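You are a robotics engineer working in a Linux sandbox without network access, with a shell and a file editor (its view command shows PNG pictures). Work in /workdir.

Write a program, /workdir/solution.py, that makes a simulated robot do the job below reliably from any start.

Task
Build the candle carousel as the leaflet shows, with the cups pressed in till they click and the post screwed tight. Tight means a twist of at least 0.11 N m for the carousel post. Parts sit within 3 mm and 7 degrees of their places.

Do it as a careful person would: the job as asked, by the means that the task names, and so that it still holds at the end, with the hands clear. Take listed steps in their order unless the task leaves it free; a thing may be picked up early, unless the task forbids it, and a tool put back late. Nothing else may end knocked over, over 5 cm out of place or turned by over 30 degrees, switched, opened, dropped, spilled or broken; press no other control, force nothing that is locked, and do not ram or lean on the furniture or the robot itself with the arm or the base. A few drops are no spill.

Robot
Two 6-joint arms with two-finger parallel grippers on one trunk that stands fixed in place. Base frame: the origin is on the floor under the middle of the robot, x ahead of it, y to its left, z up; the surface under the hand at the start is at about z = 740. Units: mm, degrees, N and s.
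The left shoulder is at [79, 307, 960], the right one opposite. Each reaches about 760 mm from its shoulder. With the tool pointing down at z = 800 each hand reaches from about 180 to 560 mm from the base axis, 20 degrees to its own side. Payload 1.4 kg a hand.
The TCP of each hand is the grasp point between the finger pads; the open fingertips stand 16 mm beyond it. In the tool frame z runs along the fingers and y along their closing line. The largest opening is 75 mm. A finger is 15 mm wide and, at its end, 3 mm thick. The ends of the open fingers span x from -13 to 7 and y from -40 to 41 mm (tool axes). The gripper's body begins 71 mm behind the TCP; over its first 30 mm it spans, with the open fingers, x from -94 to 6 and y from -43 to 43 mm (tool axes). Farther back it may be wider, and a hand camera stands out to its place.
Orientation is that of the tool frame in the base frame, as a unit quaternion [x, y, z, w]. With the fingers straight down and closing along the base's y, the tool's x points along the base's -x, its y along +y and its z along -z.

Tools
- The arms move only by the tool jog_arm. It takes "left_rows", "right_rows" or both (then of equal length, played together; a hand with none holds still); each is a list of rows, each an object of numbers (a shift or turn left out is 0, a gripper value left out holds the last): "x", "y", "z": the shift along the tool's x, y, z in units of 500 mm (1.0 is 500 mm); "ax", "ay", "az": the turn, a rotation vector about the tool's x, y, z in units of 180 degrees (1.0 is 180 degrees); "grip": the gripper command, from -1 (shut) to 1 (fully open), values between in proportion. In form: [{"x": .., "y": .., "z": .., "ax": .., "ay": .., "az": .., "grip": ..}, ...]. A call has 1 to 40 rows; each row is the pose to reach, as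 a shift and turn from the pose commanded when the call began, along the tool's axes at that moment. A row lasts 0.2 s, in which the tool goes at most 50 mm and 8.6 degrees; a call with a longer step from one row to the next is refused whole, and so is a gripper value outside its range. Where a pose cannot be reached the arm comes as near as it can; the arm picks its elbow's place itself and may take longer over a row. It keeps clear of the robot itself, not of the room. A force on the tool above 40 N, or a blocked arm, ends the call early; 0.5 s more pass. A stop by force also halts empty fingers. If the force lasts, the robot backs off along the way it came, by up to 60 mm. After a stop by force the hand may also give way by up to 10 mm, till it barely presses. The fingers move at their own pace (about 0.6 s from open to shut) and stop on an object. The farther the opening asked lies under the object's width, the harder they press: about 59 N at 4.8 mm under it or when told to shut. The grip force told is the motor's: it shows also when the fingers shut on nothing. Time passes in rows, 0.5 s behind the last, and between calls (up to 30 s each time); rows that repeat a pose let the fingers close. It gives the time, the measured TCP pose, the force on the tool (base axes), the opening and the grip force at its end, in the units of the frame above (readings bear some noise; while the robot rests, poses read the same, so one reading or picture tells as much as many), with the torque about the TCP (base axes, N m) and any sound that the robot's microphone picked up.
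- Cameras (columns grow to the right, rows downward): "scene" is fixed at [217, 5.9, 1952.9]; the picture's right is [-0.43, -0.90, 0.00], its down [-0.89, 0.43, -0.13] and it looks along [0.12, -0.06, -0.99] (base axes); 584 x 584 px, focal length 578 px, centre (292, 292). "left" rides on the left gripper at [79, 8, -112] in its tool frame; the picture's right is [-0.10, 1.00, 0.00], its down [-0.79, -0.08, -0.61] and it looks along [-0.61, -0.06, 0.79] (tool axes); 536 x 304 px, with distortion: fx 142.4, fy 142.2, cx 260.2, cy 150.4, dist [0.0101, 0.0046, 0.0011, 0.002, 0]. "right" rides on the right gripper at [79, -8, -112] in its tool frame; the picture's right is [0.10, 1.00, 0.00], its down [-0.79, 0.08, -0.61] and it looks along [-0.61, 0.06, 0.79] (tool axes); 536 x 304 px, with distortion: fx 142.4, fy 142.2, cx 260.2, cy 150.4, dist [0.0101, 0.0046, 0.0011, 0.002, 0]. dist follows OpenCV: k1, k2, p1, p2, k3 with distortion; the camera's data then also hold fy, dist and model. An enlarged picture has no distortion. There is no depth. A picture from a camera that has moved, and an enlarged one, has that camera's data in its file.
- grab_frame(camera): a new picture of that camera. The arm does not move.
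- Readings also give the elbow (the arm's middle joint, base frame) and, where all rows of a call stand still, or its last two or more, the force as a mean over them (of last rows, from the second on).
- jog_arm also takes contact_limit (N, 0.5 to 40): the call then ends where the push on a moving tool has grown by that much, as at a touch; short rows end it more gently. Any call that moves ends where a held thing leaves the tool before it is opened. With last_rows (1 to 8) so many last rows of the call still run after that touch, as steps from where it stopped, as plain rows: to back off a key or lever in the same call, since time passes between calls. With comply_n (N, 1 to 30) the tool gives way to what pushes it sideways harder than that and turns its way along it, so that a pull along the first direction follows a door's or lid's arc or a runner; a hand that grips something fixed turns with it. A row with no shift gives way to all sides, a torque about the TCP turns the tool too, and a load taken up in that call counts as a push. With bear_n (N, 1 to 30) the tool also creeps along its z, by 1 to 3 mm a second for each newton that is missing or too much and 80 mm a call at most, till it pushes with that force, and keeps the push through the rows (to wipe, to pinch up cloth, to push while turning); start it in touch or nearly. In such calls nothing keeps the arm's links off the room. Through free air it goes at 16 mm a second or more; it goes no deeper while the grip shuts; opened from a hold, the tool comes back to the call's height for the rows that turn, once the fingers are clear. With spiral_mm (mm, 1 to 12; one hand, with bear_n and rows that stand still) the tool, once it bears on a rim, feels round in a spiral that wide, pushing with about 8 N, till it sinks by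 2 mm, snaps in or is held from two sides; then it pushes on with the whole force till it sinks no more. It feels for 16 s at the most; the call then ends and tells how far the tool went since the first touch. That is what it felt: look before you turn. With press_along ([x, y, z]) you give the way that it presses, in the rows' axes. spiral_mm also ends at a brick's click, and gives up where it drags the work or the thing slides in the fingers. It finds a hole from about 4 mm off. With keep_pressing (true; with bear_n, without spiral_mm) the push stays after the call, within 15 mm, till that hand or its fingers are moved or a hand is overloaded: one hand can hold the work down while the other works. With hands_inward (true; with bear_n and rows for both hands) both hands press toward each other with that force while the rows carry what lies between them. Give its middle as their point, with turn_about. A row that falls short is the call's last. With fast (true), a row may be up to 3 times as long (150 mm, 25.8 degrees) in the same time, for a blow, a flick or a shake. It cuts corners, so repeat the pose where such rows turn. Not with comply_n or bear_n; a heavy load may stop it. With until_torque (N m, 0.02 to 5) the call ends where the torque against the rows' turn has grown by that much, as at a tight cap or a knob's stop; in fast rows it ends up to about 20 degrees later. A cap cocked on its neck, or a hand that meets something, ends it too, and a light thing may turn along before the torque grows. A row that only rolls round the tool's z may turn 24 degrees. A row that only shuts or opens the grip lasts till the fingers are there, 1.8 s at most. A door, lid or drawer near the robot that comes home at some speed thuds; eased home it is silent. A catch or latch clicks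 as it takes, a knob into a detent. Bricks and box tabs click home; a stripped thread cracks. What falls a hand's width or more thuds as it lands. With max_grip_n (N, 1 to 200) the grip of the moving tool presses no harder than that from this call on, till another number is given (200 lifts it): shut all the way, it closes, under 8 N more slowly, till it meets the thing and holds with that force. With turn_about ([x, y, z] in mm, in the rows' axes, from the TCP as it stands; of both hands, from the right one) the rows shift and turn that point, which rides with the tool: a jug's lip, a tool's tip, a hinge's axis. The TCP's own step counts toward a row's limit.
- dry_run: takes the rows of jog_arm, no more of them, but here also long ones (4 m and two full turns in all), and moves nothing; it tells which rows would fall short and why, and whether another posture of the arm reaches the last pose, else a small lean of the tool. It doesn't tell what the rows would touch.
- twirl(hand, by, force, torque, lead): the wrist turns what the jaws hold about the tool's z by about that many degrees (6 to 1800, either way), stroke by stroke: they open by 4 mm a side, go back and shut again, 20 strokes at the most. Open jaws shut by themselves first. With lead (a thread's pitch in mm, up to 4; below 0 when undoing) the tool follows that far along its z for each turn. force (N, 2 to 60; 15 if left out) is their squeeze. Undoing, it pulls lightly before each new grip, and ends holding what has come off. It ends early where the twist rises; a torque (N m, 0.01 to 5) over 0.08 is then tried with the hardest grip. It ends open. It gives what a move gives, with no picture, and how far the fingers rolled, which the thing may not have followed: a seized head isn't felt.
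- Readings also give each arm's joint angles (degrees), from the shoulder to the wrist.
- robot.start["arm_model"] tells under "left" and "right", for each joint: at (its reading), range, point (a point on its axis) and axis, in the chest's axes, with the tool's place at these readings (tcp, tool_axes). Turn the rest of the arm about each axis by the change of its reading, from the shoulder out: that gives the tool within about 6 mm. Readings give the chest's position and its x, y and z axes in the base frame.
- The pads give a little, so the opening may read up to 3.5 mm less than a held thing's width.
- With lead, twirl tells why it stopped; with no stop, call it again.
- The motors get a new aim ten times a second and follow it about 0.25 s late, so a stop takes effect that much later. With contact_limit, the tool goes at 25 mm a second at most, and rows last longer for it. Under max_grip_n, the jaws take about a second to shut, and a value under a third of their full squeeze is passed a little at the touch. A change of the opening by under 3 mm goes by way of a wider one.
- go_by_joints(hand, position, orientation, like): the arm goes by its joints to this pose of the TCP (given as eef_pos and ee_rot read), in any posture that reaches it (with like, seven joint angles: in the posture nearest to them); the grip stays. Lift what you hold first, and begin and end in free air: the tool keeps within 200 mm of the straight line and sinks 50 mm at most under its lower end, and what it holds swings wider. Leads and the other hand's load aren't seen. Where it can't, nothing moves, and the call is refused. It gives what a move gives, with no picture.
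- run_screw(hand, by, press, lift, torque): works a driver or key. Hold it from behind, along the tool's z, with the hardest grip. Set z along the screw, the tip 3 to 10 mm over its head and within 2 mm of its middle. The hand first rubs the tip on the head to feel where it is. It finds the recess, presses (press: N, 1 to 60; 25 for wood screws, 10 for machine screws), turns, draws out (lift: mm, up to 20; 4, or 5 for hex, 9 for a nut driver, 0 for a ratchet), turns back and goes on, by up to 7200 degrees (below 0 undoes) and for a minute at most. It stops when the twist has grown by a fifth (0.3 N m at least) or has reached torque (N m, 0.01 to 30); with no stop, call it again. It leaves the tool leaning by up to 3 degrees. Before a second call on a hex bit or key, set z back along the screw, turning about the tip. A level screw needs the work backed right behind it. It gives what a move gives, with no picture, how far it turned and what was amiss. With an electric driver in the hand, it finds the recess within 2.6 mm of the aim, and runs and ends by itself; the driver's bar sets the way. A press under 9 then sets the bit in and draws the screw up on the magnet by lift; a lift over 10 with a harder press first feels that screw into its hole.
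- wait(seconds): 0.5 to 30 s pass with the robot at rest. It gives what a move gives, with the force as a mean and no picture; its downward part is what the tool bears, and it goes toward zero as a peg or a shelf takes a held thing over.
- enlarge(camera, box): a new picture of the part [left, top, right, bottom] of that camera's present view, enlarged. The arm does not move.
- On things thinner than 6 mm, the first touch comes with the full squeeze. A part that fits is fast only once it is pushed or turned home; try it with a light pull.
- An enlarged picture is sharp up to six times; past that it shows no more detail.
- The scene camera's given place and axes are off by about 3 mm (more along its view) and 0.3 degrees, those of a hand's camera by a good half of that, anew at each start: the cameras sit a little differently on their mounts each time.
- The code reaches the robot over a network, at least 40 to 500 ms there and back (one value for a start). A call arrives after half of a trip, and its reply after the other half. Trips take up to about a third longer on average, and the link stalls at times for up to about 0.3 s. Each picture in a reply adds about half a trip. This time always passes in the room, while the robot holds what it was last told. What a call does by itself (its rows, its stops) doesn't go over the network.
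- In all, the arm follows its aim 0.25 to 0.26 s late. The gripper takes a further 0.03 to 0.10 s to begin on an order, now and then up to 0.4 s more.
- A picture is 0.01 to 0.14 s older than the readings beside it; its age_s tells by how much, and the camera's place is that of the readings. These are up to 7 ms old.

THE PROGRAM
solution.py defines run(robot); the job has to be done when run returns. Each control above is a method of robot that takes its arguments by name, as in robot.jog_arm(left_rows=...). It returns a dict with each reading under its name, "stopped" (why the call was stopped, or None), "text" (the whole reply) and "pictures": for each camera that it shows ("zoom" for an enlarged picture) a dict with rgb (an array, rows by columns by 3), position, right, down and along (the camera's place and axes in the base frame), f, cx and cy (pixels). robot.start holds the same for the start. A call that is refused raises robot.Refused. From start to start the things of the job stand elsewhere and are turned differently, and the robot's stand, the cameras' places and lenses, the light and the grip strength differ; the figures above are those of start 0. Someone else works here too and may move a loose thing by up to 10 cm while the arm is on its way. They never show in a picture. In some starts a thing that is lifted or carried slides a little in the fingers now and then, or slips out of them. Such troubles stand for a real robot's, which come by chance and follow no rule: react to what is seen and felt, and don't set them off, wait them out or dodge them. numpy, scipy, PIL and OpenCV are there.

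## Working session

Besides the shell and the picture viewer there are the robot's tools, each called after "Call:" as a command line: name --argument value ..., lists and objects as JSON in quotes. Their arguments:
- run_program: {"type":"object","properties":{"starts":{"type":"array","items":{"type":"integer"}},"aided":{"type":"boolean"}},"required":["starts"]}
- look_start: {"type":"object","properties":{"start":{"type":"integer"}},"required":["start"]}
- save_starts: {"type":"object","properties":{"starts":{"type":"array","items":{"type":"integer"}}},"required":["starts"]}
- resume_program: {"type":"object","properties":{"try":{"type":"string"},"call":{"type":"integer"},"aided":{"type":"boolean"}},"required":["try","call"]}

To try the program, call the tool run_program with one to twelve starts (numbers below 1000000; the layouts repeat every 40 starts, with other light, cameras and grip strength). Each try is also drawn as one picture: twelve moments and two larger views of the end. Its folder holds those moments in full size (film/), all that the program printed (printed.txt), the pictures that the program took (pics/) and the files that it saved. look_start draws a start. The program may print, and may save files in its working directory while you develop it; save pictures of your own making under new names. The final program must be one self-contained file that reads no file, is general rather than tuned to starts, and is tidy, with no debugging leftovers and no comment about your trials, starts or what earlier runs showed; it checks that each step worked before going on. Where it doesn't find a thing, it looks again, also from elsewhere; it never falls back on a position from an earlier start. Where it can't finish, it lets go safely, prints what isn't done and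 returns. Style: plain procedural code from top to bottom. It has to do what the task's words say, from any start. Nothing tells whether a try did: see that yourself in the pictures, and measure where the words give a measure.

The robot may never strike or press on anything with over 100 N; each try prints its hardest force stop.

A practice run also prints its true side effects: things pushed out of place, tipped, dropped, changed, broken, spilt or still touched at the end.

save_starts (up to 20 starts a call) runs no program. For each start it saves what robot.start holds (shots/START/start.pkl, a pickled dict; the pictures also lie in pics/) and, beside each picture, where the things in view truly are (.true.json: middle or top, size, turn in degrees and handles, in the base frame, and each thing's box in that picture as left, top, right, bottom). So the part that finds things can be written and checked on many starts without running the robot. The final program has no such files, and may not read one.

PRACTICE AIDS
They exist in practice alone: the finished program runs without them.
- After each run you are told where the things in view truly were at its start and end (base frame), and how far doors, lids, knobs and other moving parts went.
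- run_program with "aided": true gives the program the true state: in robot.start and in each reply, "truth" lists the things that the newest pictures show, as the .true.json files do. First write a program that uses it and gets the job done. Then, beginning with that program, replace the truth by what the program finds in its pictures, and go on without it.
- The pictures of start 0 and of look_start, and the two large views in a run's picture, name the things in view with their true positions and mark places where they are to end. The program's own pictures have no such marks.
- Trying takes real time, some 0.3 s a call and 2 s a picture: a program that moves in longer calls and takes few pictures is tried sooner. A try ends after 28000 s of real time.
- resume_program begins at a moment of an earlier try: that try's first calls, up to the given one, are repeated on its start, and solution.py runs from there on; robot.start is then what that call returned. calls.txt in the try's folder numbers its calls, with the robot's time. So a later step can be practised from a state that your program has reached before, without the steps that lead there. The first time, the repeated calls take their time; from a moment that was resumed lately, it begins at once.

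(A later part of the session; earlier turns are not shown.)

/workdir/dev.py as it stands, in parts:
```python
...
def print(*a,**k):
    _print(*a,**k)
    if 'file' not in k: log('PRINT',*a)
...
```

```bash
cd /workdir; cat src/8_job.py; cat src/3_vision.py
```

```text
# ---------------------------------------------------------------- the job

def carry_carousel():
    """Take the carousel to where the arms work better, if there is such a place and it is seen to be free."""
    base, seen = all_of("base")[0], []
    while plan := plan_carry(base):
        hand, grasp, width, hover, goal = plan
        near = [thing for thing in others(base, *seen) if thing["kind"] in PARTS and not thing["on"]
                and norm((middle_of(thing) - goal[:3, 3])[:2]) < 220]
        for thing in near:
            inspect(thing)
        seen += near
        if not near:
            log('carry', hand, base["pose"][:2, 3], goal[:2, 3], tilt_of(grasp))  # DEV
            state["carousel goal"] = goal
            pick(hand, base, grasp, width, hover)
            deliver(hand)
            return


def deliver(hand):
    """Take what is in the hand to its seat and see that it sits there, or put it on the table."""
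    part = state[hand]["load"]
    goal, seat = (state["carousel goal"], None) if part["kind"] == "base" else plan_delivery(hand)
    if seat is None:
        set_down(hand, goal)
        part["unsure"] = True
        return
    insert(hand, goal, *seat)
    if part["done"] and not part["fast"]:
        check_seat(hand, part)


def advance(kind):
    """Do the next thing toward building in the parts of this kind."""
    base, loaded = all_of("base")[0], [hand for hand in HANDS if state[hand]["load"]]
    inspected = [thing for thing in things if thing["unsure"] and not is_held(thing) and (thing["done"] or not loaded)]
    for thing in inspected:
        inspect(thing)
    if loaded:
        return deliver(loaded[0])
    waiting = [part for part in all_of(kind) if not part["done"]]
    if not free_seats(kind):
        return None
    if not waiting:
        state["fallen"].add(kind)
        if not find_all({kind: len(all_of(kind)) + 1}, table_pictures(0)):
            raise Trouble(f"a {kind} was not found")
        return None
    part = state["part"] = min(waiting, key=lambda part: (part["failures"] // 2, -part["moves"],
                                                          norm(middle_of(part) - middle_of(base))))
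    if kind == "post" and part["on"] is base:
        return screw(part)
    if not done_of("hub") and state["carried for"].count(kind) < 2 + part["failures"] // 2:
        state["carried for"].append(kind)
        return carry_carousel()
    part = (None if done_of("hub") else hemmed_in()) or part
    part = state["part"] = in_the_way(part) or part
    if not state["hub turns"] and not any(part is thing for thing in inspected):
        inspect(part)
    if sweep := plan_nudge(part):
        return nudge(part, *sweep)
    hand, grasp, width, degrees = plan_pick(part)
    if degrees:
        return turn_hub(all_of("hub")[0], degrees)
    pick(hand, part, grasp, width, HOVER[part["kind"]])
    return deliver(hand)


def is_held(thing):
    return any(state[hand]["load"] is root_of(thing) for hand in HANDS)


def note_fall(part):
    """Note where a part that has slipped out is likely to be: in a seat that was right below it, or on the table."""
    kind = part["kind"]
    part["unsure"] = True
    for support, number in free_seats(kind) if kind == state["step"] and (kind != "cup" or state["clicked"]) else ():
        seat = seat_pose(kind, support, number)
        error = inv(seat) @ part["pose"]
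        if norm(error[:2, 3]) < 5 and error[2, 3] < PARTS[kind]["depth"] + 10 and tilt_of(error) < 10:
            relocate(part, seat @ turn(Z, yaw_of(error)))
            part.update(on=support, seat=number, done=kind != "post", fast=kind == "cup")
            return
    relocate(part, on_table(part))
    state["fallen"].add(kind)


def recover():
    """After a mishap: take the push off, note where it happened and what has slipped out, and get the hands clear."""
    call("wait", seconds=2)
    state["hub turns"] = 0
    for hand in HANDS:
        arm = state[hand]
        part = arm["load"]
        relax(hand)
        if arm["top"] is not None:
            arm["barred"].append(joints_of(hand))
        if part and not holds(hand):
            relocate(part, load_pose(hand))
            note_fall(part)
            arm["load"] = None
        if not arm["load"] and arm["top"] is not None:
            unclasp(hand)
        rise(hand)


def attempt(step, *arguments):
    """Take a step; tells whether it went without a mishap."""
    try:
        step(*arguments)
        return True
    except (Trouble, ValueError, state["robot"].Refused) as trouble:
        state["last trouble"] = str(trouble)
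        log('TROUBLE', trouble, __import__("traceback").format_exc() * isinstance(trouble, ValueError))  # DEV
        return False


def build(kind):
    """Build in all parts of one kind; tells whether that worked."""
    state["step"], mishaps = kind, 0
    for _ in range(30 + 16 * PARTS[kind]["count"]):
        if len(done_of(kind)) == PARTS[kind]["count"] or not free_seats(kind) or mishaps > 12:
            break
        before = len(done_of(kind))
        if not attempt(advance, kind):
            mishaps += 1
            (state["part"] or all_of("base")[0])["failures"] += 1
            attempt(recover)
        if len(done_of(kind)) > before:
            mishaps = 0
            for hand in HANDS:
                state[hand]["barred"].clear()
        checkpoint(kind)  # DEV
    return len(done_of(kind)) == PARTS[kind]["count"]


def review():
    """Look the loosely sitting parts over once more; one that is out of place is to do again."""
    hub = all_of("hub")[0]
    inspect(hub)
    for part in done_of("vane") + done_of("candle"):
        check_seat(min(HANDS, key=lambda hand: norm(tool_of(hand)[:3, 3] - middle_of(hub))), part)


def clear_hand(hand):
    """Put down what the hand still holds, and take it out of the way."""
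    part = state[hand]["load"]
    if part:
        set_down(hand, state["carousel goal"] if part["kind"] == "base" else plan_set_aside(hand))
    park(hand)


def run(robot):
    set_up(robot)
    if any(attempt(survey) for _ in range(3)):
        for _ in range(4):
            if not all(build(kind) for kind in PARTS):
                break
            if attempt(review) and all(len(done_of(kind)) == part["count"] for kind, part in PARTS.items()):
                break
    for hand in HANDS:
        if not attempt(clear_hand, hand):
            attempt(recover)
            attempt(clear_hand, hand)
    missing = [f"{part['count'] - len(done_of(kind))} x {kind}" for kind, part in PARTS.items()
               if len(done_of(kind)) < part["count"]]
    print(f"Not built in: {', '.join(missing)} ({state['last trouble']})." if missing else "The carousel is built.")


# ---------------------------------------------------------------- pictures

# Log red/green, log blue/green and log brightness, each against the table's.
COLOURS = {"table": (0.0, 0.0, -0.1), "dark": (0.19, -0.2, -0.6), "white": (0.21, -0.27, 0.35),
           "wood": (0.34, -0.5, 0.3), "brown": (0.44, -0.44, -0.15), "brass": (0.43, -1.05, -0.1),
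           "red": (1.05, -0.12, -0.3)}
GREY = np.array([0.18, -0.19])
GRIPPER_BODY = [slab((-94, 6), (-62, 62), (-101, -55)), lathe((32, -160), (32, -101)) - [44, 0, 0]]


def colour_shares(camera, rgb):
    """For each pixel, how likely it is to show each of the colours."""
    log = np.log(cv2.GaussianBlur(rgb.astype(np.float32), (0, 0), 0.8) + 6)
    tone = np.dstack([log[..., 0] - log[..., 1], log[..., 2] - log[..., 1], log.mean(2)])
    blue = tone[..., 1] - tone[..., 0] > 0.22
    if blue.mean() > 0.1 or ("table tone", camera) not in state:
        state["table tone", camera] = np.median(tone[blue], 0)
    tone -= state["table tone", camera]
    likelihood = {"steel": 0.0}
    for colour, (red, blue, light) in COLOURS.items():
        way = np.array([red, blue]) - GREY
        strength = norm(way)
        way /= strength
        spread = 0.03 + 0.2 * strength, 0.025 + 0.06 * strength, 0.45
        a, b = tone[..., 0] - red, tone[..., 1] - blue
        distance = ((a * way[0] + b * way[1]) / spread[0]) ** 2 + ((b * way[0] - a * way[1]) / spread[1]) ** 2
        distance += ((tone[..., 2] - light) / spread[2]) ** 2
        likelihood[colour] = (1 + distance / 8) ** -5.5 / np.prod(spread)
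    total = sum(likelihood.values())
    shares = {colour: (value / total).astype(np.float32) for colour, value in likelihood.items()}
    shares["steel"] = shares["dark"] + shares["white"]
    return shares


def camera_pose(raw):
    axes = Rotation.from_matrix(np.column_stack([raw["right"], raw["down"], raw["along"]]))
    return pose_of(axes.as_matrix(), raw["position"])


def project(picture, points):
    seen = put(inv(picture["eye"]), points)
    return seen[..., :2] / np.maximum(seen[..., 2:], 5.0) * picture["f"] + picture["centre"]


def on_level(picture, pixel, height):
    """Where the ray through a pixel meets a level plane."""
    ray = picture["eye"][:3, :3] @ np.r_[(pixel - picture["centre"]) / picture["f"], 1]
    return picture["eye"][:3, 3] + ray * (height - picture["eye"][2, 3]) / min(ray[2], -0.02)


def pixel_size(picture, point):
    return max(put(inv(picture["eye"]), [point])[0, 2], 20.0) / picture["f"]


def fill(canvas, pixels, value):
    outline = cv2.convexHull(np.round(np.clip(pixels - 0.5, -4000, 4000) * 8).astype(np.int32))
    cv2.fillConvexPoly(canvas, outline, value, cv2.LINE_8, 3)


def develop(camera, raw):
    """Prepare an enlarged picture: the camera's true pose, the colours and what the robot hides."""
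    picture = dict(eye=camera_pose(raw), f=raw["f"], centre=np.array([raw["cx"], raw["cy"]]), screens=[],
                   shares=colour_shares(camera, raw["rgb"]), hidden=np.zeros(raw["rgb"].shape[:2], np.uint8),
                   lab=cv2.GaussianBlur(cv2.cvtColor(raw["rgb"].astype(np.float32) / 255, cv2.COLOR_RGB2Lab),
                                        (0, 0), 0.8))
    if camera in HANDS:
        arm = state[camera]
        picture["joints"] = joints_for(camera, shift(*arm["root"]) @ picture["eye"] @ inv(arm["told mount"]))
        picture["tool"] = tool_at(camera, picture["joints"] + arm["offsets"])
        picture["eye"] = picture["tool"] @ arm["mount"]
        for corners in [solid[0] for solid in finger_solids(opening_of(camera))] + GRIPPER_BODY:
            corners = put(picture["tool"], corners)
            picture["screens"].append(ConvexHull(corners).equations)
            fill(picture["hidden"], project(picture, corners), 1)
    shelf = SHELF["point"][SHELF["solid"] == 0] - [SHELF_MARGIN, 0, 0]
    picture["screens"].append(ConvexHull(shelf).equations)
    shelf = shelf[put(inv(picture["eye"]), shelf)[:, 2] > 20]
    if len(shelf):
        fill(picture["hidden"], project(picture, shelf), 1)
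    return picture


def snap(camera, points, margin=8.0):
    """An enlarged picture that takes in the given points."""
    native = state["robot"].start["pictures"][camera]
    eye = tool_of(camera) @ state[camera]["mount"] if camera in HANDS else camera_pose(native)
    view = dict(eye=eye, f=native["f"], centre=np.array([native["cx"], native["cy"]]))
    size = np.array(native["rgb"].shape[1::-1], float)
    pixels = np.clip(project(view, points), 0, size)
    half = np.ptp(pixels, axis=0) / 2 + margin / pixel_size(view, np.mean(points, 0))
    half = size / 2 * np.clip(np.max(2 * half / size), 1 / 6, 0.8)
    middle = np.clip((pixels.min(0) + pixels.max(0)) / 2, half, size - half)
    box = [round(float(value), 1) for value in (*(middle - half), *(middle + half))]
    return develop(camera, state["robot"].enlarge(camera=camera, box=box)["pictures"]["zoom"])


# ---------------------------------------------------------------- fitting a model to the edges in a picture

def behind(planes, eye, points, grow):
    """Which points a convex solid, grown a little, hides from the eye."""
    height = points @ planes[:, :3].T + planes[:, 3] - grow
    rate = (eye - points) @ planes[:, :3].T
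    cross = -height / np.where(abs(rate) < 1e-9, 1e-9, rate)
    return np.min(np.where(rate >= 0, cross, 1), -1) > np.max(np.where(rate < 0, cross, 0), -1) + 1e-4


def visible_edges(model, pose, picture, around):
    """The model's edge points that the picture shows, which of them are outline, and the outline's share in view."""
    eye = picture["eye"][:3, 3]
    own_eye = put(inv(pose), [eye])[0]
    front = [np.sum((own_eye - model["point"]) * model[face], 1) > 0 for face in ("first", "second")]
    outline = front[0] != front[1]
    crease = (np.sum(model["first"] * model["second"], 1) < 0.8) | (model["solid"] < 0)
    index = np.flatnonzero(outline | front[0] & crease)
    for number, planes in enumerate(model["planes"]):
        own = np.maximum(model["solid"][index], 0) == number
        index = index[own | ~behind(planes, own_eye, model["point"][index], -0.05)]
    whole = outline[index].sum()
    pixels = project(picture, put(pose, model["point"][index]))
    index = index[np.all((pixels > 3) & (pixels < np.array(picture["hidden"].shape[::-1]) - 3), 1)]
    for planes in picture["screens"]:
        index = index[~behind(planes, eye, put(pose, model["point"][index]), 1.0)]
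    ray = put(pose, [model["middle"]])[0] - eye
    for thing in around:
        other, way = MODELS[thing["kind"]], middle_of(thing) - eye
        if norm(way - ray * np.clip(way @ ray / (ray @ ray), 0, 1)) < other["radius"] + model["radius"]:
            into = inv(thing["pose"])
            for planes in other["planes"]:
                index = index[~behind(planes, put(into, [eye])[0], put(into @ pose, model["point"][index]), 0.5)]
    return index, outline[index], outline[index].sum() / max(whole, 1)


def find_edges(model, pose, picture, index, outline, reach):
    """Look across each edge point for the picture's edge: how far off it lies (mm), and how clear it is."""
    points = put(pose, model["point"][index])
    sight = points - picture["eye"][:3, 3]
    across = np.cross(model["along"][index] @ pose[:3, :3].T, sight)
    across /= norm(across, axis=1, keepdims=True) + 1e-9
    outward = (model["first"] + model["second"])[index] @ pose[:3, :3].T
    across *= np.where(np.sum(across * outward, 1) < 0, -1, 1)[:, None]
    pixels = project(picture, points)
    normal = project(picture, points + model["along"][index] @ pose[:3, :3].T * 0.01) - pixels
    normal = normal[:, ::-1] * [1, -1] / (norm(normal, axis=1, keepdims=True) + 1e-12)
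    per_mm = np.sum((project(picture, points + across * 0.01) - pixels) * normal, 1) * 100
    normal *= np.sign(per_mm)[:, None]
    steps = np.arange(-np.ceil(reach) - 2, np.ceil(reach) + 2.1, 0.5)
    lines = (pixels[:, None] + normal[:, None] * steps[:, None] - 0.5).astype(np.float32)

    def sample(image):
        return cv2.remap(image, lines, None, cv2.INTER_LINEAR, borderMode=cv2.BORDER_REPLICATE)

    lab = sample(picture["lab"])
    slope = norm(lab[:, 2:] - lab[:, :-2], axis=2)
    before, here, after = slope[:, 2:-4], slope[:, 3:-3], slope[:, 4:-2]
    clear = np.minimum(here / 6, 1) * (here >= before) * (here >= after)
    colours = np.array([colour for _, colour in model["solids"]])[model["solid"][index]]
    for colour in set(colours):
        own, rows = sample(picture["shares"][colour]), outline & (colours == colour)
        clear[rows] *= np.minimum((0.2 + own[rows, :-8]) * (1.4 - own[rows, 8:]), 1)
    hole = model["solid"][index] < 0
    inward = np.sum(across * (model["along"][index] @ turn(Z, 90)[:3, :3].T @ pose[:3, :3].T), 1)
    darker = (lab[:, :-8, 0] - lab[:, 8:, 0]) * np.sign(inward)[:, None]
    clear[hole] *= np.clip(darker[hole] / 8, 0, 1)
    best = np.argmax(clear * np.exp(-(steps[4:-4] / reach) ** 2), 1)
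    before, here, after, clear = (a[np.arange(len(best)), best] for a in (before, here, after, clear))
    offset = steps[4:-4][best] + np.clip(0.25 * (before - after) / np.minimum(before - 2 * here + after, -1e-6), -1, 1)
    return points, across, offset / np.maximum(abs(per_mm), 1e-6), clear


def fit(model, guess, picture, spread, reach, around=(), axes=None, prior=None):
    """Move a model onto its edges in the picture, from up to reach mm off; gives its pose and a quality of 0 to 1.

    The spread tells how far it may shift along and turn about the given axes, away from the prior pose.
    """
    prior = guess if prior is None else prior
    middle = put(guess, [model["middle"]])[0]
    axes = shift(*middle) if axes is None else axes
    pixel = pixel_size(picture, middle)
    lever = np.eye(6)
    lever[:3, 3:] = np.radians(np.cross(axes[:3, 3] - guess[:3, 3], np.eye(3)))
    to_axes = np.kron(np.eye(2), axes[:3, :3].T) @ lever / np.array(spread, float)[:, None]
    firm = to_axes.T @ to_axes
    pose, quality = guess, 0.0
    for search in np.r_[np.geomspace(max(reach / pixel, 2.5), 2.5, 6), 2.0, 2.0]:
        index, outline, share = visible_edges(model, pose, picture, around)
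        if outline.sum() < 8:
            return pose, 0.0
        points, across, offset, clear = find_edges(model, pose, picture, index, outline, search)
        jacobian = np.c_[across, np.radians(np.cross(points - pose[:3, 3], across))]
        back = np.r_[prior[:3, 3] - pose[:3, 3], as_step(prior @ inv(pose))[3:]]
        noise = np.hypot(0.15, 0.2 * search * pixel)
        trust = clear * model["length"][index] / 4 * np.where(outline | (model["solid"][index] < 0), 1, 0.3)
        step = np.zeros(6)
        for width in (3, 2, 1.5, 1.5):
            weight = trust / noise ** 2 / (1 + ((offset - jacobian @ step) / (width * noise)) ** 2) ** 2
            step = np.linalg.solve(jacobian.T @ (jacobian * weight[:, None]) + firm,
                                   jacobian.T @ (weight * offset) + firm @ back)
        pose = pose_of(from_step(step)[:3, :3] @ pose[:3, :3], pose[:3, 3] + step[:3])
        hit = np.minimum(clear * 3, 1) * (abs(offset - jacobian @ step) < max(0.9 * pixel, 0.45))
        counted = model["length"][index] * (outline | (model["solid"][index] < 0))
        quality = hit @ counted / counted.sum() * min(1.0, share / model["telling"])
    return pose, quality


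def best_fit(model, guesses, *arguments, **options):
    return max((fit(model, guess, *arguments, **options) for guess in guesses), key=lambda result: result[1])


# ---------------------------------------------------------------- searching a picture for a shape

def match(model, poses, picture, reach, around=()):
    """Slide each of the poses level by up to reach mm, to where its colours fit best; best poses first."""
    middles = put(poses, [model["middle"]])[:, 0]
    pixel = pixel_size(picture, middles.mean(0))
    shrink = max(1.0, model["radius"] / pixel / 28)
    corners = project(picture, put(poses, model["corners"])) / shrink
    border = int(np.ceil(reach / pixel / shrink))
    low = np.floor(corners.min((0, 1))) - 3
    size = (np.ceil(corners.max((0, 1))) + 3 - low).astype(int)
    if size.max() > 400:
        return []
    warp = np.c_[np.eye(2) / shrink, border - low + 0.5 / shrink - 0.5]
    hidden = picture["hidden"].copy()
    colours = sorted({colour for _, colour in model["solids"]})
    for thing in around:
        for points, colour in MODELS[thing["kind"]]["solids"]:
            if colour in colours and thing["kind"] != "leaflet":
                fill(hidden, project(picture, put(thing["pose"], points)), 1)

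    def window(image):
        image = cv2.GaussianBlur(image * (1 - hidden), (0, 0), 0.4 * shrink)
        return cv2.warpAffine(image, warp, tuple(size + 2 * border))

    shares = picture["shares"]
    own = sum(shares[colour] for colour in colours if colour != "steel")
    gains = [window(shares[colour] - 0.3 - 0.7 * shares["table"]) for colour in colours] + [window(-0.7 * own)]
    gains += [window(0.3 - own)] if len(model["holes"]) else []
    ends = np.cumsum([len(points) for points, _ in model["solids"]])[:-1]
    found = []
    for pose, middle, pixels in zip(poses, middles, corners - low):
        labels = np.zeros(size[::-1], np.uint8)
        depths = [norm(put(pose, points).mean(0) - picture["eye"][:3, 3]) for points, _ in model["solids"]]
        pieces = np.split(pixels, ends)
        for k in np.argsort(depths)[::-1]:
            fill(labels, pieces[k], 1 + colours.index(model["solids"][k][1]))
        labels[(cv2.dilate(labels, np.ones((5, 5))) > 0) & (labels == 0)] = len(colours) + 1
        if pose[:3, 2] @ (picture["eye"][:3, 3] - middle) > 0:
            for hole in model["holes"]:
                fill(labels, project(picture, put(pose, hole[-1])) / shrink - low, len(colours) + 2)
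        score = sum(cv2.matchTemplate(gain, (labels == 1 + k).astype(np.float32), cv2.TM_CCORR)
                    for k, gain in enumerate(gains))
        _, best, _, place = cv2.minMaxLoc(score)
        pixel_found = project(picture, [middle])[0] + (np.array(place) - border) * shrink
        found.append((best, shift(*(on_level(picture, pixel_found, middle[2]) - middle)) @ pose))
    return [pose for _, pose in sorted(found, key=lambda entry: -entry[0])]


def patches(picture, colour, height, least_area):
    """The patches of one colour on the table that no known thing explains, as pixel count and place."""
    hidden = picture["hidden"].copy()
    for thing in things:
        for points, _ in MODELS[thing["kind"]]["solids"]:
            fill(hidden, project(picture, put(thing["pose"], points)), 1)
    mask = (picture["shares"][colour] > 0.5) & (cv2.dilate(hidden, np.ones((5, 5))) == 0)
    mask = cv2.morphologyEx(mask.astype(np.uint8), cv2.MORPH_OPEN, np.ones((3, 3)))
    _, _, stats, centres = cv2.connectedComponentsWithStats(mask)
    found = []
    for pixels, centre in zip(stats[1:, cv2.CC_STAT_AREA], centres[1:]):
        place = on_level(picture, centre + 0.5, TABLE + height)
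        on_table = np.all((place[:2] > state["table"][0]) & (place[:2] < state["table"][1]))
        if on_table and pixels * pixel_size(picture, place) ** 2 > least_area:
            found.append((pixels, place))
    return found
```

```bash
cd /workdir; cat dev.py | head -150; cat src/2_models.py
```

```text
# ======== development hooks (not part of the solution)
import pickle as _pk, time as _tm, traceback as _tb, os as _os
np.set_printoptions(precision=2,suppress=True,linewidth=170)
_L=open('dev.txt','w');_D=dict(n=0,calls=0,truth={},rec=[],t0=_tm.time());_os.makedirs('ov',exist_ok=True)
def log(*a): print(f"[{_D['calls']}]",*a,file=_L,flush=True)
_print=print
def print(*a,**k):
    _print(*a,**k)
    if 'file' not in k: log('PRINT',*a)
class _Robot:
    def __init__(s,r): s.r=r;s.start=r.start;s.Refused=r.Refused;_D['truth0']=r.start.get('truth')
    def __getattr__(s,n):
        def f(**k):
            _D['calls']+=1;r=getattr(s.r,n)(**k)
            if r.get('truth'): _D['truth']=r['truth']
            if r.get('stopped'): log('STOP',n,r['stopped'])
            t=r['text']
            if n!='enlarge':
                ex=[l for l in t.split('\n') if not any(l.startswith(x) for x in('time','left_','right_','chest','left joints','right joints'))]
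                if ex: log('TEXT',n,' | '.join(ex)[:400])
            return r
        return f
_develop=develop
def develop(camera,raw):
    p=_develop(camera,raw);p['rgb']=raw['rgb'];p['id']=_D['calls'];p['cam']=camera
    _pk.dump({k:v for k,v in p.items() if k not in('shares','lab','rgb','hidden')}|dict(hidden=cv2.imencode('.png',p['hidden'])[1],things=[(t['kind'],t['pose']) for t in things],tone=state['table tone',camera],truth=_D['truth']),open(f"ov/{p['id']:04d}.pkl",'wb'))
    return p
def overlay(picture,items,name,around=()):
    im=picture['rgb'].copy()
    for model,pose in items:
        index,outline,_=visible_edges(model,pose,picture,around)
        for (u,v),o in zip(project(picture,put(pose,model['point'][index])),outline):
            im[int(v),int(u)]=(0,255,0) if o else (255,0,255)
    cv2.putText(im,name,(3,im.shape[0]-6),0,.5,(255,255,0));cv2.imwrite(f"ov/{name.split()[0]}.png",im[...,::-1])
_recognise=recognise
def recognise(kind,picture,place,*a,**k):
    pose,q=_recognise(kind,picture,place,*a,**k);_D['n']+=1
    log('recognise',kind,'pic',picture['id'],place.round(),'q %.2f'%q,'' if pose is None else (put(pose,[MODELS[kind]['middle']])[0].round(1),Rotation.from_matrix(pose[:3,:3]).as_euler('ZYX',degrees=True).round()),'t%.0f'%(_tm.time()-_D['t0']))
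    if pose is not None: overlay(picture,[(MODELS[kind],pose)],f"{picture['id']:04d}_{_D['n']}_{kind.replace(' ','')} {q:.2f}")
    return pose,q
_solve=solve_offsets
def solve_offsets(base):
    _solve(base);log('offsets',state['left']['offsets'],state['left']['root'].round(1),state['right']['offsets'],state['right']['root'].round(1),base['pose'][:2,3],'%.1f'%yaw_of(base['pose']))
_calcam=calibrate_camera
def calibrate_camera(hand):
    r=_calcam(hand);log('mount',hand,r,state[hand]['told mount'][:3,3],state[hand]['mount'][:3,3]);return r
_NAMES={'base':'carousel base','candle':'small red candle','hub':'rotor hub','vane':'rotor vane','cup':'candle cup','post':'carousel post'}
def dump_things(truth=None):
    for t in things:
        m=middle_of(t);o=''
        c=[x for x in (truth or _D['truth0'] or []) if x['name']==_NAMES.get(t['kind'],t['kind'])]
        if c: x=min(c,key=lambda x:norm(m-x['centre']));o=f"err {m-x['centre']} true yaw {x['yaw']} tilt {x['tilt']}"
        log('THING',t['kind'],m.round(1),Rotation.from_matrix(t['pose'][:3,:3]).as_euler('ZYX',degrees=True).round(),'done' if t['done'] else '',o)
def checkpoint(name): _pk.dump(({k:v for k,v in state.items() if k!='robot'},things,state['robot'].start),open(f"cp{_D['calls']}.pkl",'wb'));log('CHECKPOINT',name,'t %.0f'%state['reading']['time'],'real %.0f'%(_tm.time()-_D['t0']))
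_survey=survey
def survey():
    r=_survey();dump_things();log('table',state['table'].ravel());checkpoint('survey');return r
_fit=fit
def _watch(f,*a,**k):
    global fit
    best=[]
    def g(m,gu,p,*x,**kk):
        r=_fit(m,gu,p,*x,**kk);best.append((r[1],r[0],p,m));return r
    fit=g
    try: return f(*a,**k),best,None
    except Trouble as e: return None,best,e
    finally: fit=_fit
_find=find
def find(thing,picture,*a,**k):
    old=thing['pose'];pose,q=_find(thing,picture,*a,**k);_D['n']+=1;kind=thing['kind'].replace(' ','')
    log('see',kind,'q %.2f'%q,'at',pose[:3,3].round(1),Rotation.from_matrix(pose[:3,:3]).as_euler('ZYX',degrees=True).round(1),'d',(pose-old)[:3,3].round(1),'rot %.1f'%norm(as_step(inv(old)@pose)[3:]))
    overlay(picture,[(MODELS[thing['kind']],pose)],f"{picture['id']:04d}_{_D['n']}_{kind} {q:.2f}",others(thing));return pose,q
_sight_load=sight_load
def sight_load(hand):
    a=state[hand];old=a['in hand'];r,best,e=_watch(_sight_load,hand)
    if best:
        q,pose,p,m=max([best[0]]+[(b[0]-.03,*b[1:]) for b in best[1:]],key=lambda b:b[0]);_D['n']+=1
        log('load',a['load']['kind'],'q %.2f first %.2f'%(q,best[0][0]),'change',as_step(shift(z=-10)@a['in hand']@inv(old)@shift(z=10)).round(1),'w',opening_of(hand));overlay(p,[(m,pose)],f"{p['id']:04d}_{_D['n']}_load {q:.2f}")
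    if e: raise e
    return r
_follow=follow
def follow(hand,path,*a,**k):
    q0=joints_of(hand);s0=state[hand]['slack'].copy();r=_follow(hand,path,*a,**k);path=[q0,*path]
    _D['rec'].append((hand,q0,np.array(path[-1]),s0,state[hand]['slack'].copy(),joints_of(hand),_D['calls'],len(path)));_pk.dump(_D['rec'],open('moves.pkl','wb'))
    if _D.get('moves'): log('MOVE want',path[-1]-q0,'miss',joints_of(hand)-path[-1],'mm',(tool_of(hand)-tool_at(hand,path[-1]))[:3,3])
    return r
def resume(robot,f):
    s,t,start=_pk.load(open(f,'rb'));state.clear();state.update(s,robot=robot,reading=robot.start if 'left_eef_pos' in robot.start else s['reading']);things[:]=t;robot.start=start
    for h in HANDS: state[h].setdefault('push',np.zeros(6));state[h].setdefault('force',None)
    for t in things:
        for k,v in dict(failures=0,seat=None,unsure=False,moves=0,views=[],fast=t['done'] and t['kind'] in('post','cup')).items(): t.setdefault(k,v)
    for h in HANDS: state[h].setdefault('top',None);state[h].setdefault('barred',[])
    for k,v in {'step':None,'hub turns':0,'clicked':False,'carried for':[],'last trouble':'','part':things[0]}.items(): state.setdefault(k,v)
    things[0]['done']=True
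    state.setdefault('table seen',np.array([[200.,state['table'][0,1]],[state['table'][1,0]-100,state['table'][1,1]]]))
    _D['calls']=int(f.split('cp')[-1][:-4])
def rd(hand,tag=''):
    r=state['reading'];log('READ',tag,tool_of(hand)[:3,3],'F',r[hand+'_contact_force'],'T',r[hand+'_torque'],'w',r[hand+'_grip_width'],r[hand+'_grasp_force'])
_run=run
def run(robot):
    robot=_Robot(robot)
    try: globals().get('experiment',_run)(robot)
    except Exception: log(_tb.format_exc());_print(_tb.format_exc()[-600:])
    log('END real %.0f s cpu %.0f s'%(_tm.time()-_D['t0'],_tm.process_time()),'rss',__import__('resource').getrusage(0).ru_maxrss//1000)


# ---------------------------------------------------------------- shapes of the things

def ring(radius, z=0.0, count=24):
    angle = np.arange(count) * 2 * np.pi / count
    return np.c_[radius * np.cos(angle), radius * np.sin(angle), np.full(count, z)]


def lathe(*profile, count=24):
    return np.vstack([ring(radius, z, count) for radius, z in profile])


def oblong(half_x, half_y, z=0.0):
    return np.array([[half_x, half_y, z], [-half_x, half_y, z], [-half_x, -half_y, z], [half_x, -half_y, z]], float)


def slab(xs, ys, zs):
    return np.column_stack(grid(xs, ys, zs)).astype(float)


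def make_model(solids, holes=(), step=1.2, telling=0.25):
    """A shape of convex solids (corners, colour) and holes in the first one, with points sampled along all edges.

    A hole is its outline on top and, if it is chamfered, the outline below the chamfer.
    Telling is the share of the shape's outline that must be in view to be sure of its pose.
    """
    edges, planes = [], []
    for number, (corners, _) in enumerate(solids):
        hull = ConvexHull(corners)
        planes.append(np.unique(hull.equations.round(5), axis=0))
        for face, (vertices, neighbours) in enumerate(zip(hull.simplices, hull.neighbors)):
            for k, other in enumerate(neighbours):
                first, second = hull.equations[[face, other], :3]
                if other > face and first @ second < 0.99999:
                    edges.append(np.r_[corners[np.delete(vertices, k)].ravel(), first, second, number])
    for hole in holes:
        for outline in hole:
            for start, end, top in zip(outline, np.roll(outline, -1, 0), hole[0]):
                facing = np.array([0, 0, 1.0]) if np.all(start == top) else np.cross(top - start, end - start)
                edges.append(np.r_[start, end, np.tile(facing / norm(facing), 2), -1])
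    edges = np.array(edges)
    length = norm(edges[:, 3:6] - edges[:, :3], axis=1)
    count = np.maximum(1, np.round(length / step)).astype(int)
    where = np.concatenate([(np.arange(n) + 0.5) / n for n in count])[:, None]
    each = np.repeat(edges, count, 0)
    span = each[:, 3:6] - each[:, :3]
    corners = np.vstack([solid[0] for solid in solids])
    middle = (corners.min(0) + corners.max(0)) / 2
    return dict(solids=solids, holes=holes, planes=planes, corners=corners, middle=middle, telling=telling,
                radius=norm(corners - middle, axis=1).max(), point=each[:, :3] + where * span,
                along=span / norm(span, axis=1, keepdims=True), first=each[:, 6:9], second=each[:, 9:12],
                solid=each[:, 12].astype(int), length=np.repeat(length / count, count))


def vane_solids():
    """Block, peg and pitched blade; the origin is under the block, x runs along the blade."""
    block = np.vstack([oblong(7.35, 5.35, z) for z in (0, 18)]
                      + [oblong(a, b, z) for z in (0.65, 17.35) for a, b in ((8, 5.35), (7.35, 6))])
    peg = np.vstack([oblong(6, 3.5), oblong(6, 3.5, -10.5), oblong(4.8, 2.3, -12)])
    arc = np.radians([0, 22, 44, 66, 88, 105])
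    half = np.vstack([[8, 5.2], np.c_[60 + 12 * np.cos(arc), 6.4 + 12 * np.sin(arc)]])
    blade = [(x, side * y, z) for x, y in half for side in (-1, 1) for z in (-1.2, 1.2)]
    return [(block, "wood"), (peg, "wood"), (put(BLADE, blade), "white")]


def finger_solids(opening):
    """The two fingers in the tool frame, each as a tip and a root."""
    tip = slab((-6, 4.7), (0.25, 2.5), [16]), slab((-8, 6.3), (0.25, 3), [14])
    middle = slab((-29, 6.3), (0.7, 7.4), [-12])
    root = slab((-75, 6.2), (2.3, 26), [-55])
    return [(np.vstack(part) * [1, side, 1] + [0, side * opening / 2, 0], "dark")
            for part in ((*tip, middle), (middle, root)) for side in (-1, 1)]


def holes_at(seats, *outlines):
    return [[put(seat, outline) for outline in outlines] for seat in seats]


def moved(solids, pose):
    return [(put(pose, corners), colour) for corners, colour in solids]


BLADE = shift(z=11) @ turn(X, 35)
BASE_HEIGHT = 20.0
CUP_HOLES = turn(Z, 90.0 * np.arange(4)) @ shift(62.2)
SOCKETS = turn(Z, 60.0 * np.arange(6)) @ shift(32)
DROOP = shift(0.7, 0, 0.3) @ turn(Y, 5)      # how a vane hangs in its socket
RACKED_CANDLES = shift(40.0 * np.arange(4) - 90, 0, 8)
RACKED_POST = shift(85, 0, 8)
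RACK_END = 149.6                             # half the length of the vanes' rack
RACK_SLOTS = 50.0 * np.arange(6) - 125

CANDLE = [(lathe((6.25, 0), (6.25, 65), (1.5, 74)), "red")]
POST = [(lathe((10, 14.5), (10, 159), (8, 161)), "wood"), (lathe((12.3, 0), (13, 0.7), (13, 12.5), (11, 14.5)), "brass"),
        (lathe((3, 161), (3, 193), (2, 194), count=12), "steel")]
CANDLE_RACK = [(slab((-114.6, 114.6), (-29.8, 29.8), (0, 27.6)), "wood")]
RACK_HOLES = holes_at(RACKED_CANDLES, ring(8.1, 19.6)) + holes_at([RACKED_POST], ring(14.8, 19.6))
MODELS = {
    "base": make_model([(lathe((90, -BASE_HEIGHT), (90, -0.7), (89.3, 0), count=96), "brown"),
                        (lathe((3.7, 0), (3.7, 11.5), (3, 12.3), count=16), "steel")],
                       holes_at(CUP_HOLES, ring(9.45), ring(8.28, -1.3)), 2.0),
    "post": make_model(POST, step=2.5),
    "cup": make_model([(lathe((10.41, 0), (10.41, 15.45), (9.9, 15.95), count=36), "brass"),
                       (lathe((17.9, 0), (17.9, -0.8), (10.3, -6), count=48), "brass"),
                       (lathe((7.9, -6), (7.9, -11), (7, -12)), "brass")], [[ring(8.23, 15.95), ring(6.77, 14.1)]]),
    "candle": make_model(CANDLE),
    "hub": make_model([(lathe((44, -17), (44, 0), count=48), "brown"), (lathe((11, 0), (11, 24), (8, 27)), "brown")],
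                      holes_at(SOCKETS, oblong(7.45, 4.95), oblong(6.2, 3.65, -1.3))),
    "vane": make_model(vane_solids()),
    "candle rack": make_model(CANDLE_RACK, RACK_HOLES, 3),
    "full rack": make_model(CANDLE_RACK + moved(POST, RACKED_POST)
                            + [solid for seat in RACKED_CANDLES for solid in moved(CANDLE, seat)], RACK_HOLES, 3, 0.85),
    "vane rack": make_model([(slab((-RACK_END, RACK_END), (-19.8, 19.8), (0, 25.6)), "wood")],
                            holes_at(shift(RACK_SLOTS, 0, 25.6), oblong(4.2, 6.6)), 3),
    "carousel": make_model([(lathe((90, -BASE_HEIGHT), (82, 85)), "brown"), (lathe((106, 164), (106, 208)), "white")],
                           step=30),
    "leaflet": make_model([(np.vstack([slab((0, 300), (-215, 215), [0]), slab((150, 160), (-215, 215), [265])]),
                            "white")], step=8),
}


def add_thing(kind, pose, on=None):
    """A thing is done when it sits in its seat, and fast when it is screwed or clicked in."""
    things.append(dict(kind=kind, pose=pose, on=on, seat=None, done=False, fast=False, unsure=False,
                       moves=0, failures=0, views=[]))
    return things[-1]


def all_of(kind):
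    return [thing for thing in things if thing["kind"] == kind]


def with_riders(thing):
    """A thing and all that it carries."""
    return [thing] + [rider for other in things if other["on"] is thing for rider in with_riders(other)]


def relocate(thing, pose):
    change = pose @ inv(thing["pose"])
    for rider in with_riders(thing):
        rider["pose"] = change @ rider["pose"]


def root_of(thing):
    return root_of(thing["on"]) if thing["on"] else thing


def middle_of(thing):
    return put(thing["pose"], [MODELS[thing["kind"]]["middle"]])[0]


def others(*left_out):
    return [thing for thing in things if not any(thing is one for one in left_out)]


def apart_from(thing):
    return others(*with_riders(thing)) if thing else things
```

```bash
cd /workdir; cat > j4.py <<'EOF'
import pickle,glob,re,numpy as np,sys
np.set_printoptions(precision=1,suppress=True,linewidth=200)
rows=[]
for d in sorted(glob.glob('runs/0[34]*_start*')):
    try: rec=pickle.load(open(d+'/moves.pkl','rb'))
    except Exception as e: continue
    txt=open(d+'/dev.txt').read()
    offs=[]
    for m in re.finditer(r'\[(\d+)\] offsets \[([^\]]*)\] \[[^\]]*\] \[([^\]]*)\]',txt):
        offs.append((int(m[1]),np.array(m[2].split(),float),np.array(m[3].split(),float)))
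    if not offs: continue
    stops={int(m[1]) for m in re.finditer(r'\[(\d+)\] STOP',txt)}
    final=offs[-1]
    prev={}
    for hand,q0,goal,s0,s,reached,call,n in rec:
        cur=[o for o in offs if o[0]<call]
        k=1 if hand=='left' else 2
        off=cur[-1][k] if cur else np.zeros(6)
        if call in stops: continue
        rows.append((d[5:],hand,call,goal-off,final[k],reached-goal))
pickle.dump(rows,open('/tmp/j4.pkl','wb'))
print(len(rows))
for j in range(6):
    T=np.array([r[3][j] for r in rows]);O=np.array([r[4][j] for r in rows]);M=np.array([r[5][j] for r in rows])
    print('joint',j+1,'told range',T.min().round(),T.max().round(),'true',(T+O).min().round(),(T+O).max().round(),'offs',O.min(),O.max())
print('--- high joint 4')
for r in sorted(rows,key=lambda r:-(r[3][3]+r[4][3]))[:70]:
    print(r[0],r[1],r[2],'told4 %.1f off %.1f true %.1f reached-read %.1f'%(r[3][3],r[4][3],r[3][3]+r[4][3],r[3][3]+r[5][3]),r[5])
EOF
python j4.py
```

```text
27123
joint 1 told range -88.0 85.0 true -91.0 92.0 offs -16.02 18.77
joint 2 told range -42.0 79.0 true -43.0 80.0 offs -0.55 0.83
joint 3 told range 31.0 164.0 true 30.0 164.0 offs -2.19 0.78
joint 4 told range -56.0 87.0 true -55.0 91.0 offs -4.34 7.35
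joint 5 told range 13.0 155.0 true 15.0 154.0 offs -3.21 3.64
joint 6 told range -118.0 114.0 true -121.0 118.0 offs -4.08 5.31
--- high joint 4
042_start27 right 17 told4 83.3 off 7.3 true 90.7 reached-read 82.7 [-0.6 -1.   1.7 -0.6 -0.1 -0.3]
042_start27 right 899 told4 83.2 off 7.3 true 90.6 reached-read 82.2 [-0.   0.2  0.1 -1.   0.4  0.4]
042_start27 right 10 told4 83.2 off 7.3 true 90.5 reached-read 82.3 [ 0.5 -1.3  2.  -0.9  0.5  1. ]
042_start25 right 17 told4 83.8 off 6.7 true 90.5 reached-read 83.0 [ 0.1 -0.2  0.  -0.8 -0.3 -0.1]
042_start25 right 979 told4 83.6 off 6.7 true 90.3 reached-read 80.5 [-0.4 -0.5  0.4 -3.1  0.2 -0.2]
042_start27 right 15 told4 82.9 off 7.3 true 90.2 reached-read 82.6 [-0.4  0.5  0.1 -0.3 -0.2 -0.5]
042_start27 right 902 told4 82.7 off 7.3 true 90.0 reached-read 79.9 [-0.1  1.1 -1.5 -2.8 -0.1 -0.4]
042_start27 right 847 told4 82.5 off 7.3 true 89.8 reached-read 74.1 [-0.1 -1.1  1.9 -8.4 -0.3  0.2]
042_start25 right 10 told4 83.1 off 6.7 true 89.8 reached-read 82.0 [-0.4 -0.1 -0.1 -1.1  0.3 -0.1]
042_start25 right 29 told4 83.0 off 6.7 true 89.7 reached-read 82.1 [-0.2  0.5  0.7 -0.9  0.1 -0.4]
042_start27 right 849 told4 82.3 off 7.3 true 89.7 reached-read 76.3 [-14.3  24.2 -22.2  -6.   -8.9  39.8]
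042_start27 right 27 told4 81.5 off 7.3 true 88.9 reached-read 80.9 [ 0.1 -0.6  0.5 -0.6  0.4  0. ]
042_start25 right 2 told4 81.9 off 6.7 true 88.6 reached-read 82.2 [ 0.4  0.2 -0.6  0.3  0.4  0.4]
042_start25 right 55 told4 81.8 off 6.7 true 88.5 reached-read 80.2 [ 0.1 -0.4  0.5 -1.6 -0.2  0. ]
042_start27 right 48 told4 80.7 off 7.3 true 88.1 reached-read 80.7 [ 0.3  0.2 -0.2 -0.   0.4  0.8]
040_start48 right 55 told4 83.8 off 4.1 true 87.9 reached-read 82.6 [-0.1  0.  -0.3 -1.2 -0.1 -0.1]
042_start25 right 639 told4 81.1 off 6.7 true 87.8 reached-read 80.9 [-0.1 -0.4  0.6 -0.2 -0.  -0.3]
042_start25 right 1099 told4 81.0 off 6.7 true 87.7 reached-read 81.0 [ 0.1 -0.2 -0.2  0.  -0.2  0.1]
042_start27 right 89 told4 80.1 off 7.3 true 87.4 reached-read 78.3 [ 0.1 -0.8  2.3 -1.8  0.1 -0.1]
042_start27 right 662 told4 80.1 off 7.3 true 87.4 reached-read 79.7 [-0.2 -0.5  0.5 -0.3 -0.1 -0.2]
034_start8 right 42 told4 83.1 off 4.2 true 87.4 reached-read 83.0 [ 0.4  0.5 -0.7 -0.1  0.4  0.5]
040_start48 right 10 told4 83.3 off 4.1 true 87.4 reached-read 82.3 [ 0.2 -0.7  1.1 -1.   0.2  0. ]
036_start8 right 10 told4 83.1 off 4.2 true 87.3 reached-read 83.1 [ 0.1 -0.2  0.1  0.   0.3  0.1]
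036_start8 right 42 told4 83.1 off 4.2 true 87.3 reached-read 82.7 [ 0.1 -0.1 -0.1 -0.4 -0.   0.5]
034_start8 right 10 told4 83.1 off 4.2 true 87.3 reached-read 82.8 [-0.  -0.4  0.4 -0.3  0.   0.1]
034_start8 right 724 told4 83.0 off 4.2 true 87.2 reached-read 80.4 [ 0.   0.8 -0.7 -2.6 -0.5  0.2]
031_start8 right 52 told4 83.0 off 4.2 true 87.1 reached-read 82.0 [ 0.1 -0.5  1.4 -1.  -0.1  0.3]
040_start48 right 822 told4 83.0 off 4.1 true 87.1 reached-read 81.1 [-0.2 -1.2  2.2 -1.9  0.1 -0.1]
042_start25 right 793 told4 80.3 off 6.7 true 87.0 reached-read 79.9 [-0.1  0.2  0.1 -0.4  0.1 -0.2]
036_start4 left 115 told4 84.0 off 3.0 true 87.0 reached-read 84.6 [-0.1  0.5 -2.2  0.6  0.  -0.3]
034_start8 right 71 told4 82.7 off 4.2 true 87.0 reached-read 80.4 [-0.2  1.2 -2.4 -2.3 -0.4 -0. ]
033_start8 right 42 told4 82.7 off 4.3 true 86.9 reached-read 82.3 [ 0.1  0.3  0.4 -0.4  0.2  0.1]
040_start48 right 71 told4 82.8 off 4.1 true 86.9 reached-read 81.1 [-0.1 -0.8  0.4 -1.7 -0.4 -0.2]
042_start25 right 42 told4 80.1 off 6.7 true 86.8 reached-read 80.2 [-0.  -0.2  0.6  0.1 -0.2  0.3]
040_start48 right 42 told4 82.7 off 4.1 true 86.8 reached-read 82.6 [ 0.   0.4  0.2 -0.1 -0.3  0.2]
036_start7 left 32 told4 84.0 off 2.8 true 86.7 reached-read 84.1 [ 0.2  0.1 -0.1  0.1 -0.   0.1]
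042_start21 right 13 told4 83.5 off 3.2 true 86.7 reached-read 84.7 [-0.1  0.5 -2.2  1.2  0.  -0. ]
042_start27 right 872 told4 79.3 off 7.3 true 86.7 reached-read 77.9 [-0.5  0.5  0.3 -1.4 -0.2 -0.3]
040_start44 left 26 told4 83.6 off 3.0 true 86.6 reached-read 83.8 [-0.   0.  -0.4  0.2  0.4  0.2]
042_start27 right 54 told4 79.2 off 7.3 true 86.5 reached-read 74.5 [ 0.4  0.4 -0.9 -4.7 -0.1  0.1]
040_start44 left 32 told4 83.5 off 3.0 true 86.5 reached-read 83.7 [ 0.   0.3 -0.   0.2  0.   0. ]
042_start21 right 10 told4 83.2 off 3.2 true 86.5 reached-read 82.6 [ 0.  -0.8  0.8 -0.6 -0.1 -0.1]
038_start4 left 26 told4 83.5 off 2.9 true 86.4 reached-read 83.4 [ 0.1  0.3  0.  -0.1 -0.1  0. ]
034_start4 left 527 told4 83.4 off 3.0 true 86.4 reached-read 80.9 [-0.2 -0.1  0.1 -2.5  0.  -0.2]
042_start25 right 15 told4 79.6 off 6.7 true 86.4 reached-read 79.4 [-0.5 -0.1  0.2 -0.2  0.  -0.2]
040_start44 left 95 told4 83.4 off 3.0 true 86.4 reached-read 82.8 [-0.  -0.7  0.9 -0.6 -0.   0.1]
042_start21 right 467 told4 83.1 off 3.2 true 86.3 reached-read 83.4 [ 0.  -0.6  0.1  0.3  0.9 -0. ]
042_start23 right 91 told4 83.9 off 2.4 true 86.3 reached-read 82.3 [-0.  -1.7  2.3 -1.6 -0.2 -0.1]
034_start4 left 458 told4 83.3 off 3.0 true 86.3 reached-read 81.4 [ 0.1 -0.3  1.2 -1.9  0.   0.2]
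040_start44 right 2 told4 86.7 off -0.4 true 86.3 reached-read 86.6 [ 0.1 -0.2  0.2 -0.1  0.2  0.1]
042_start25 right 928 told4 79.5 off 6.7 true 86.3 reached-read 77.8 [-0.  -0.3  1.3 -1.7  0.   0.1]
034_start8 right 1014 told4 82.0 off 4.2 true 86.3 reached-read 81.2 [ 0.2 -0.1  0.1 -0.8  0.3  0.5]
042_start23 right 17 told4 83.9 off 2.4 true 86.2 reached-read 83.6 [-0.  -0.1  0.3 -0.2  0.1  0. ]
042_start27 left 1 told4 83.9 off 2.3 true 86.2 reached-read 84.0 [ 0.3  0.1 -0.1  0.1 -0.1  0.1]
042_start27 left 862 told4 83.7 off 2.3 true 86.1 reached-read 83.8 [ 0.7 -0.2 -1.   0.1 -0.3  0.3]
031_start8 right 46 told4 81.9 off 4.2 true 86.1 reached-read 81.8 [ 0.  -0.4 -0.5 -0.1  0.3 -0.3]
042_start23 right 436 told4 83.6 off 2.4 true 86.0 reached-read 83.3 [-0.  -0.1  0.5 -0.3 -0.1  0.3]
034_start8 right 1011 told4 81.8 off 4.2 true 86.0 reached-read 81.1 [ 0.1 -0.   0.4 -0.7  0.   0.1]
034_start4 left 32 told4 83.0 off 3.0 true 86.0 reached-read 83.4 [ 0.  -0.3 -0.3  0.4 -0.4  0.1]
042_start25 right 778 told4 79.2 off 6.7 true 86.0 reached-read 79.0 [-0.2 -0.2  0.2 -0.2 -0.  -0.6]
037_start4 left 32 told4 83.0 off 2.9 true 85.9 reached-read 83.4 [ 0.  -0.5  0.   0.4 -0.2  0. ]
036_start4 left 32 told4 82.9 off 3.0 true 85.9 reached-read 83.2 [-0.2 -0.5  0.   0.3 -0.4  0.2]
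034_start8 right 752 told4 81.7 off 4.2 true 85.9 reached-read 80.2 [-0.1 -1.6  2.5 -1.5 -0.3 -0. ]
038_start4 left 32 told4 82.9 off 2.9 true 85.9 reached-read 83.1 [-0.3  0.   0.1  0.2  0.1  0.2]
040_start44 left 6 told4 82.9 off 3.0 true 85.9 reached-read 82.8 [-0.3 -0.2  0.  -0.1 -0.2 -0.2]
036_start4 left 6 told4 82.8 off 3.0 true 85.8 reached-read 82.7 [-0.7 -0.1  0.2 -0.1 -0.4 -0.6]
042_start21 right 15 told4 82.6 off 3.2 true 85.8 reached-read 82.4 [-0.   0.4  0.9 -0.2  0.1 -0.1]
034_start4 left 6 told4 82.8 off 3.0 true 85.8 reached-read 82.8 [-0.6 -0.1 -0.2 -0.  -0.5 -0.6]
038_start4 left 6 told4 82.8 off 2.9 true 85.8 reached-read 82.4 [-0.6 -0.6  0.7 -0.4 -0.1 -0.7]
037_start4 left 6 told4 82.8 off 2.9 true 85.7 reached-read 82.5 [-0.6 -0.4  0.6 -0.3 -0.3 -0.6]
```

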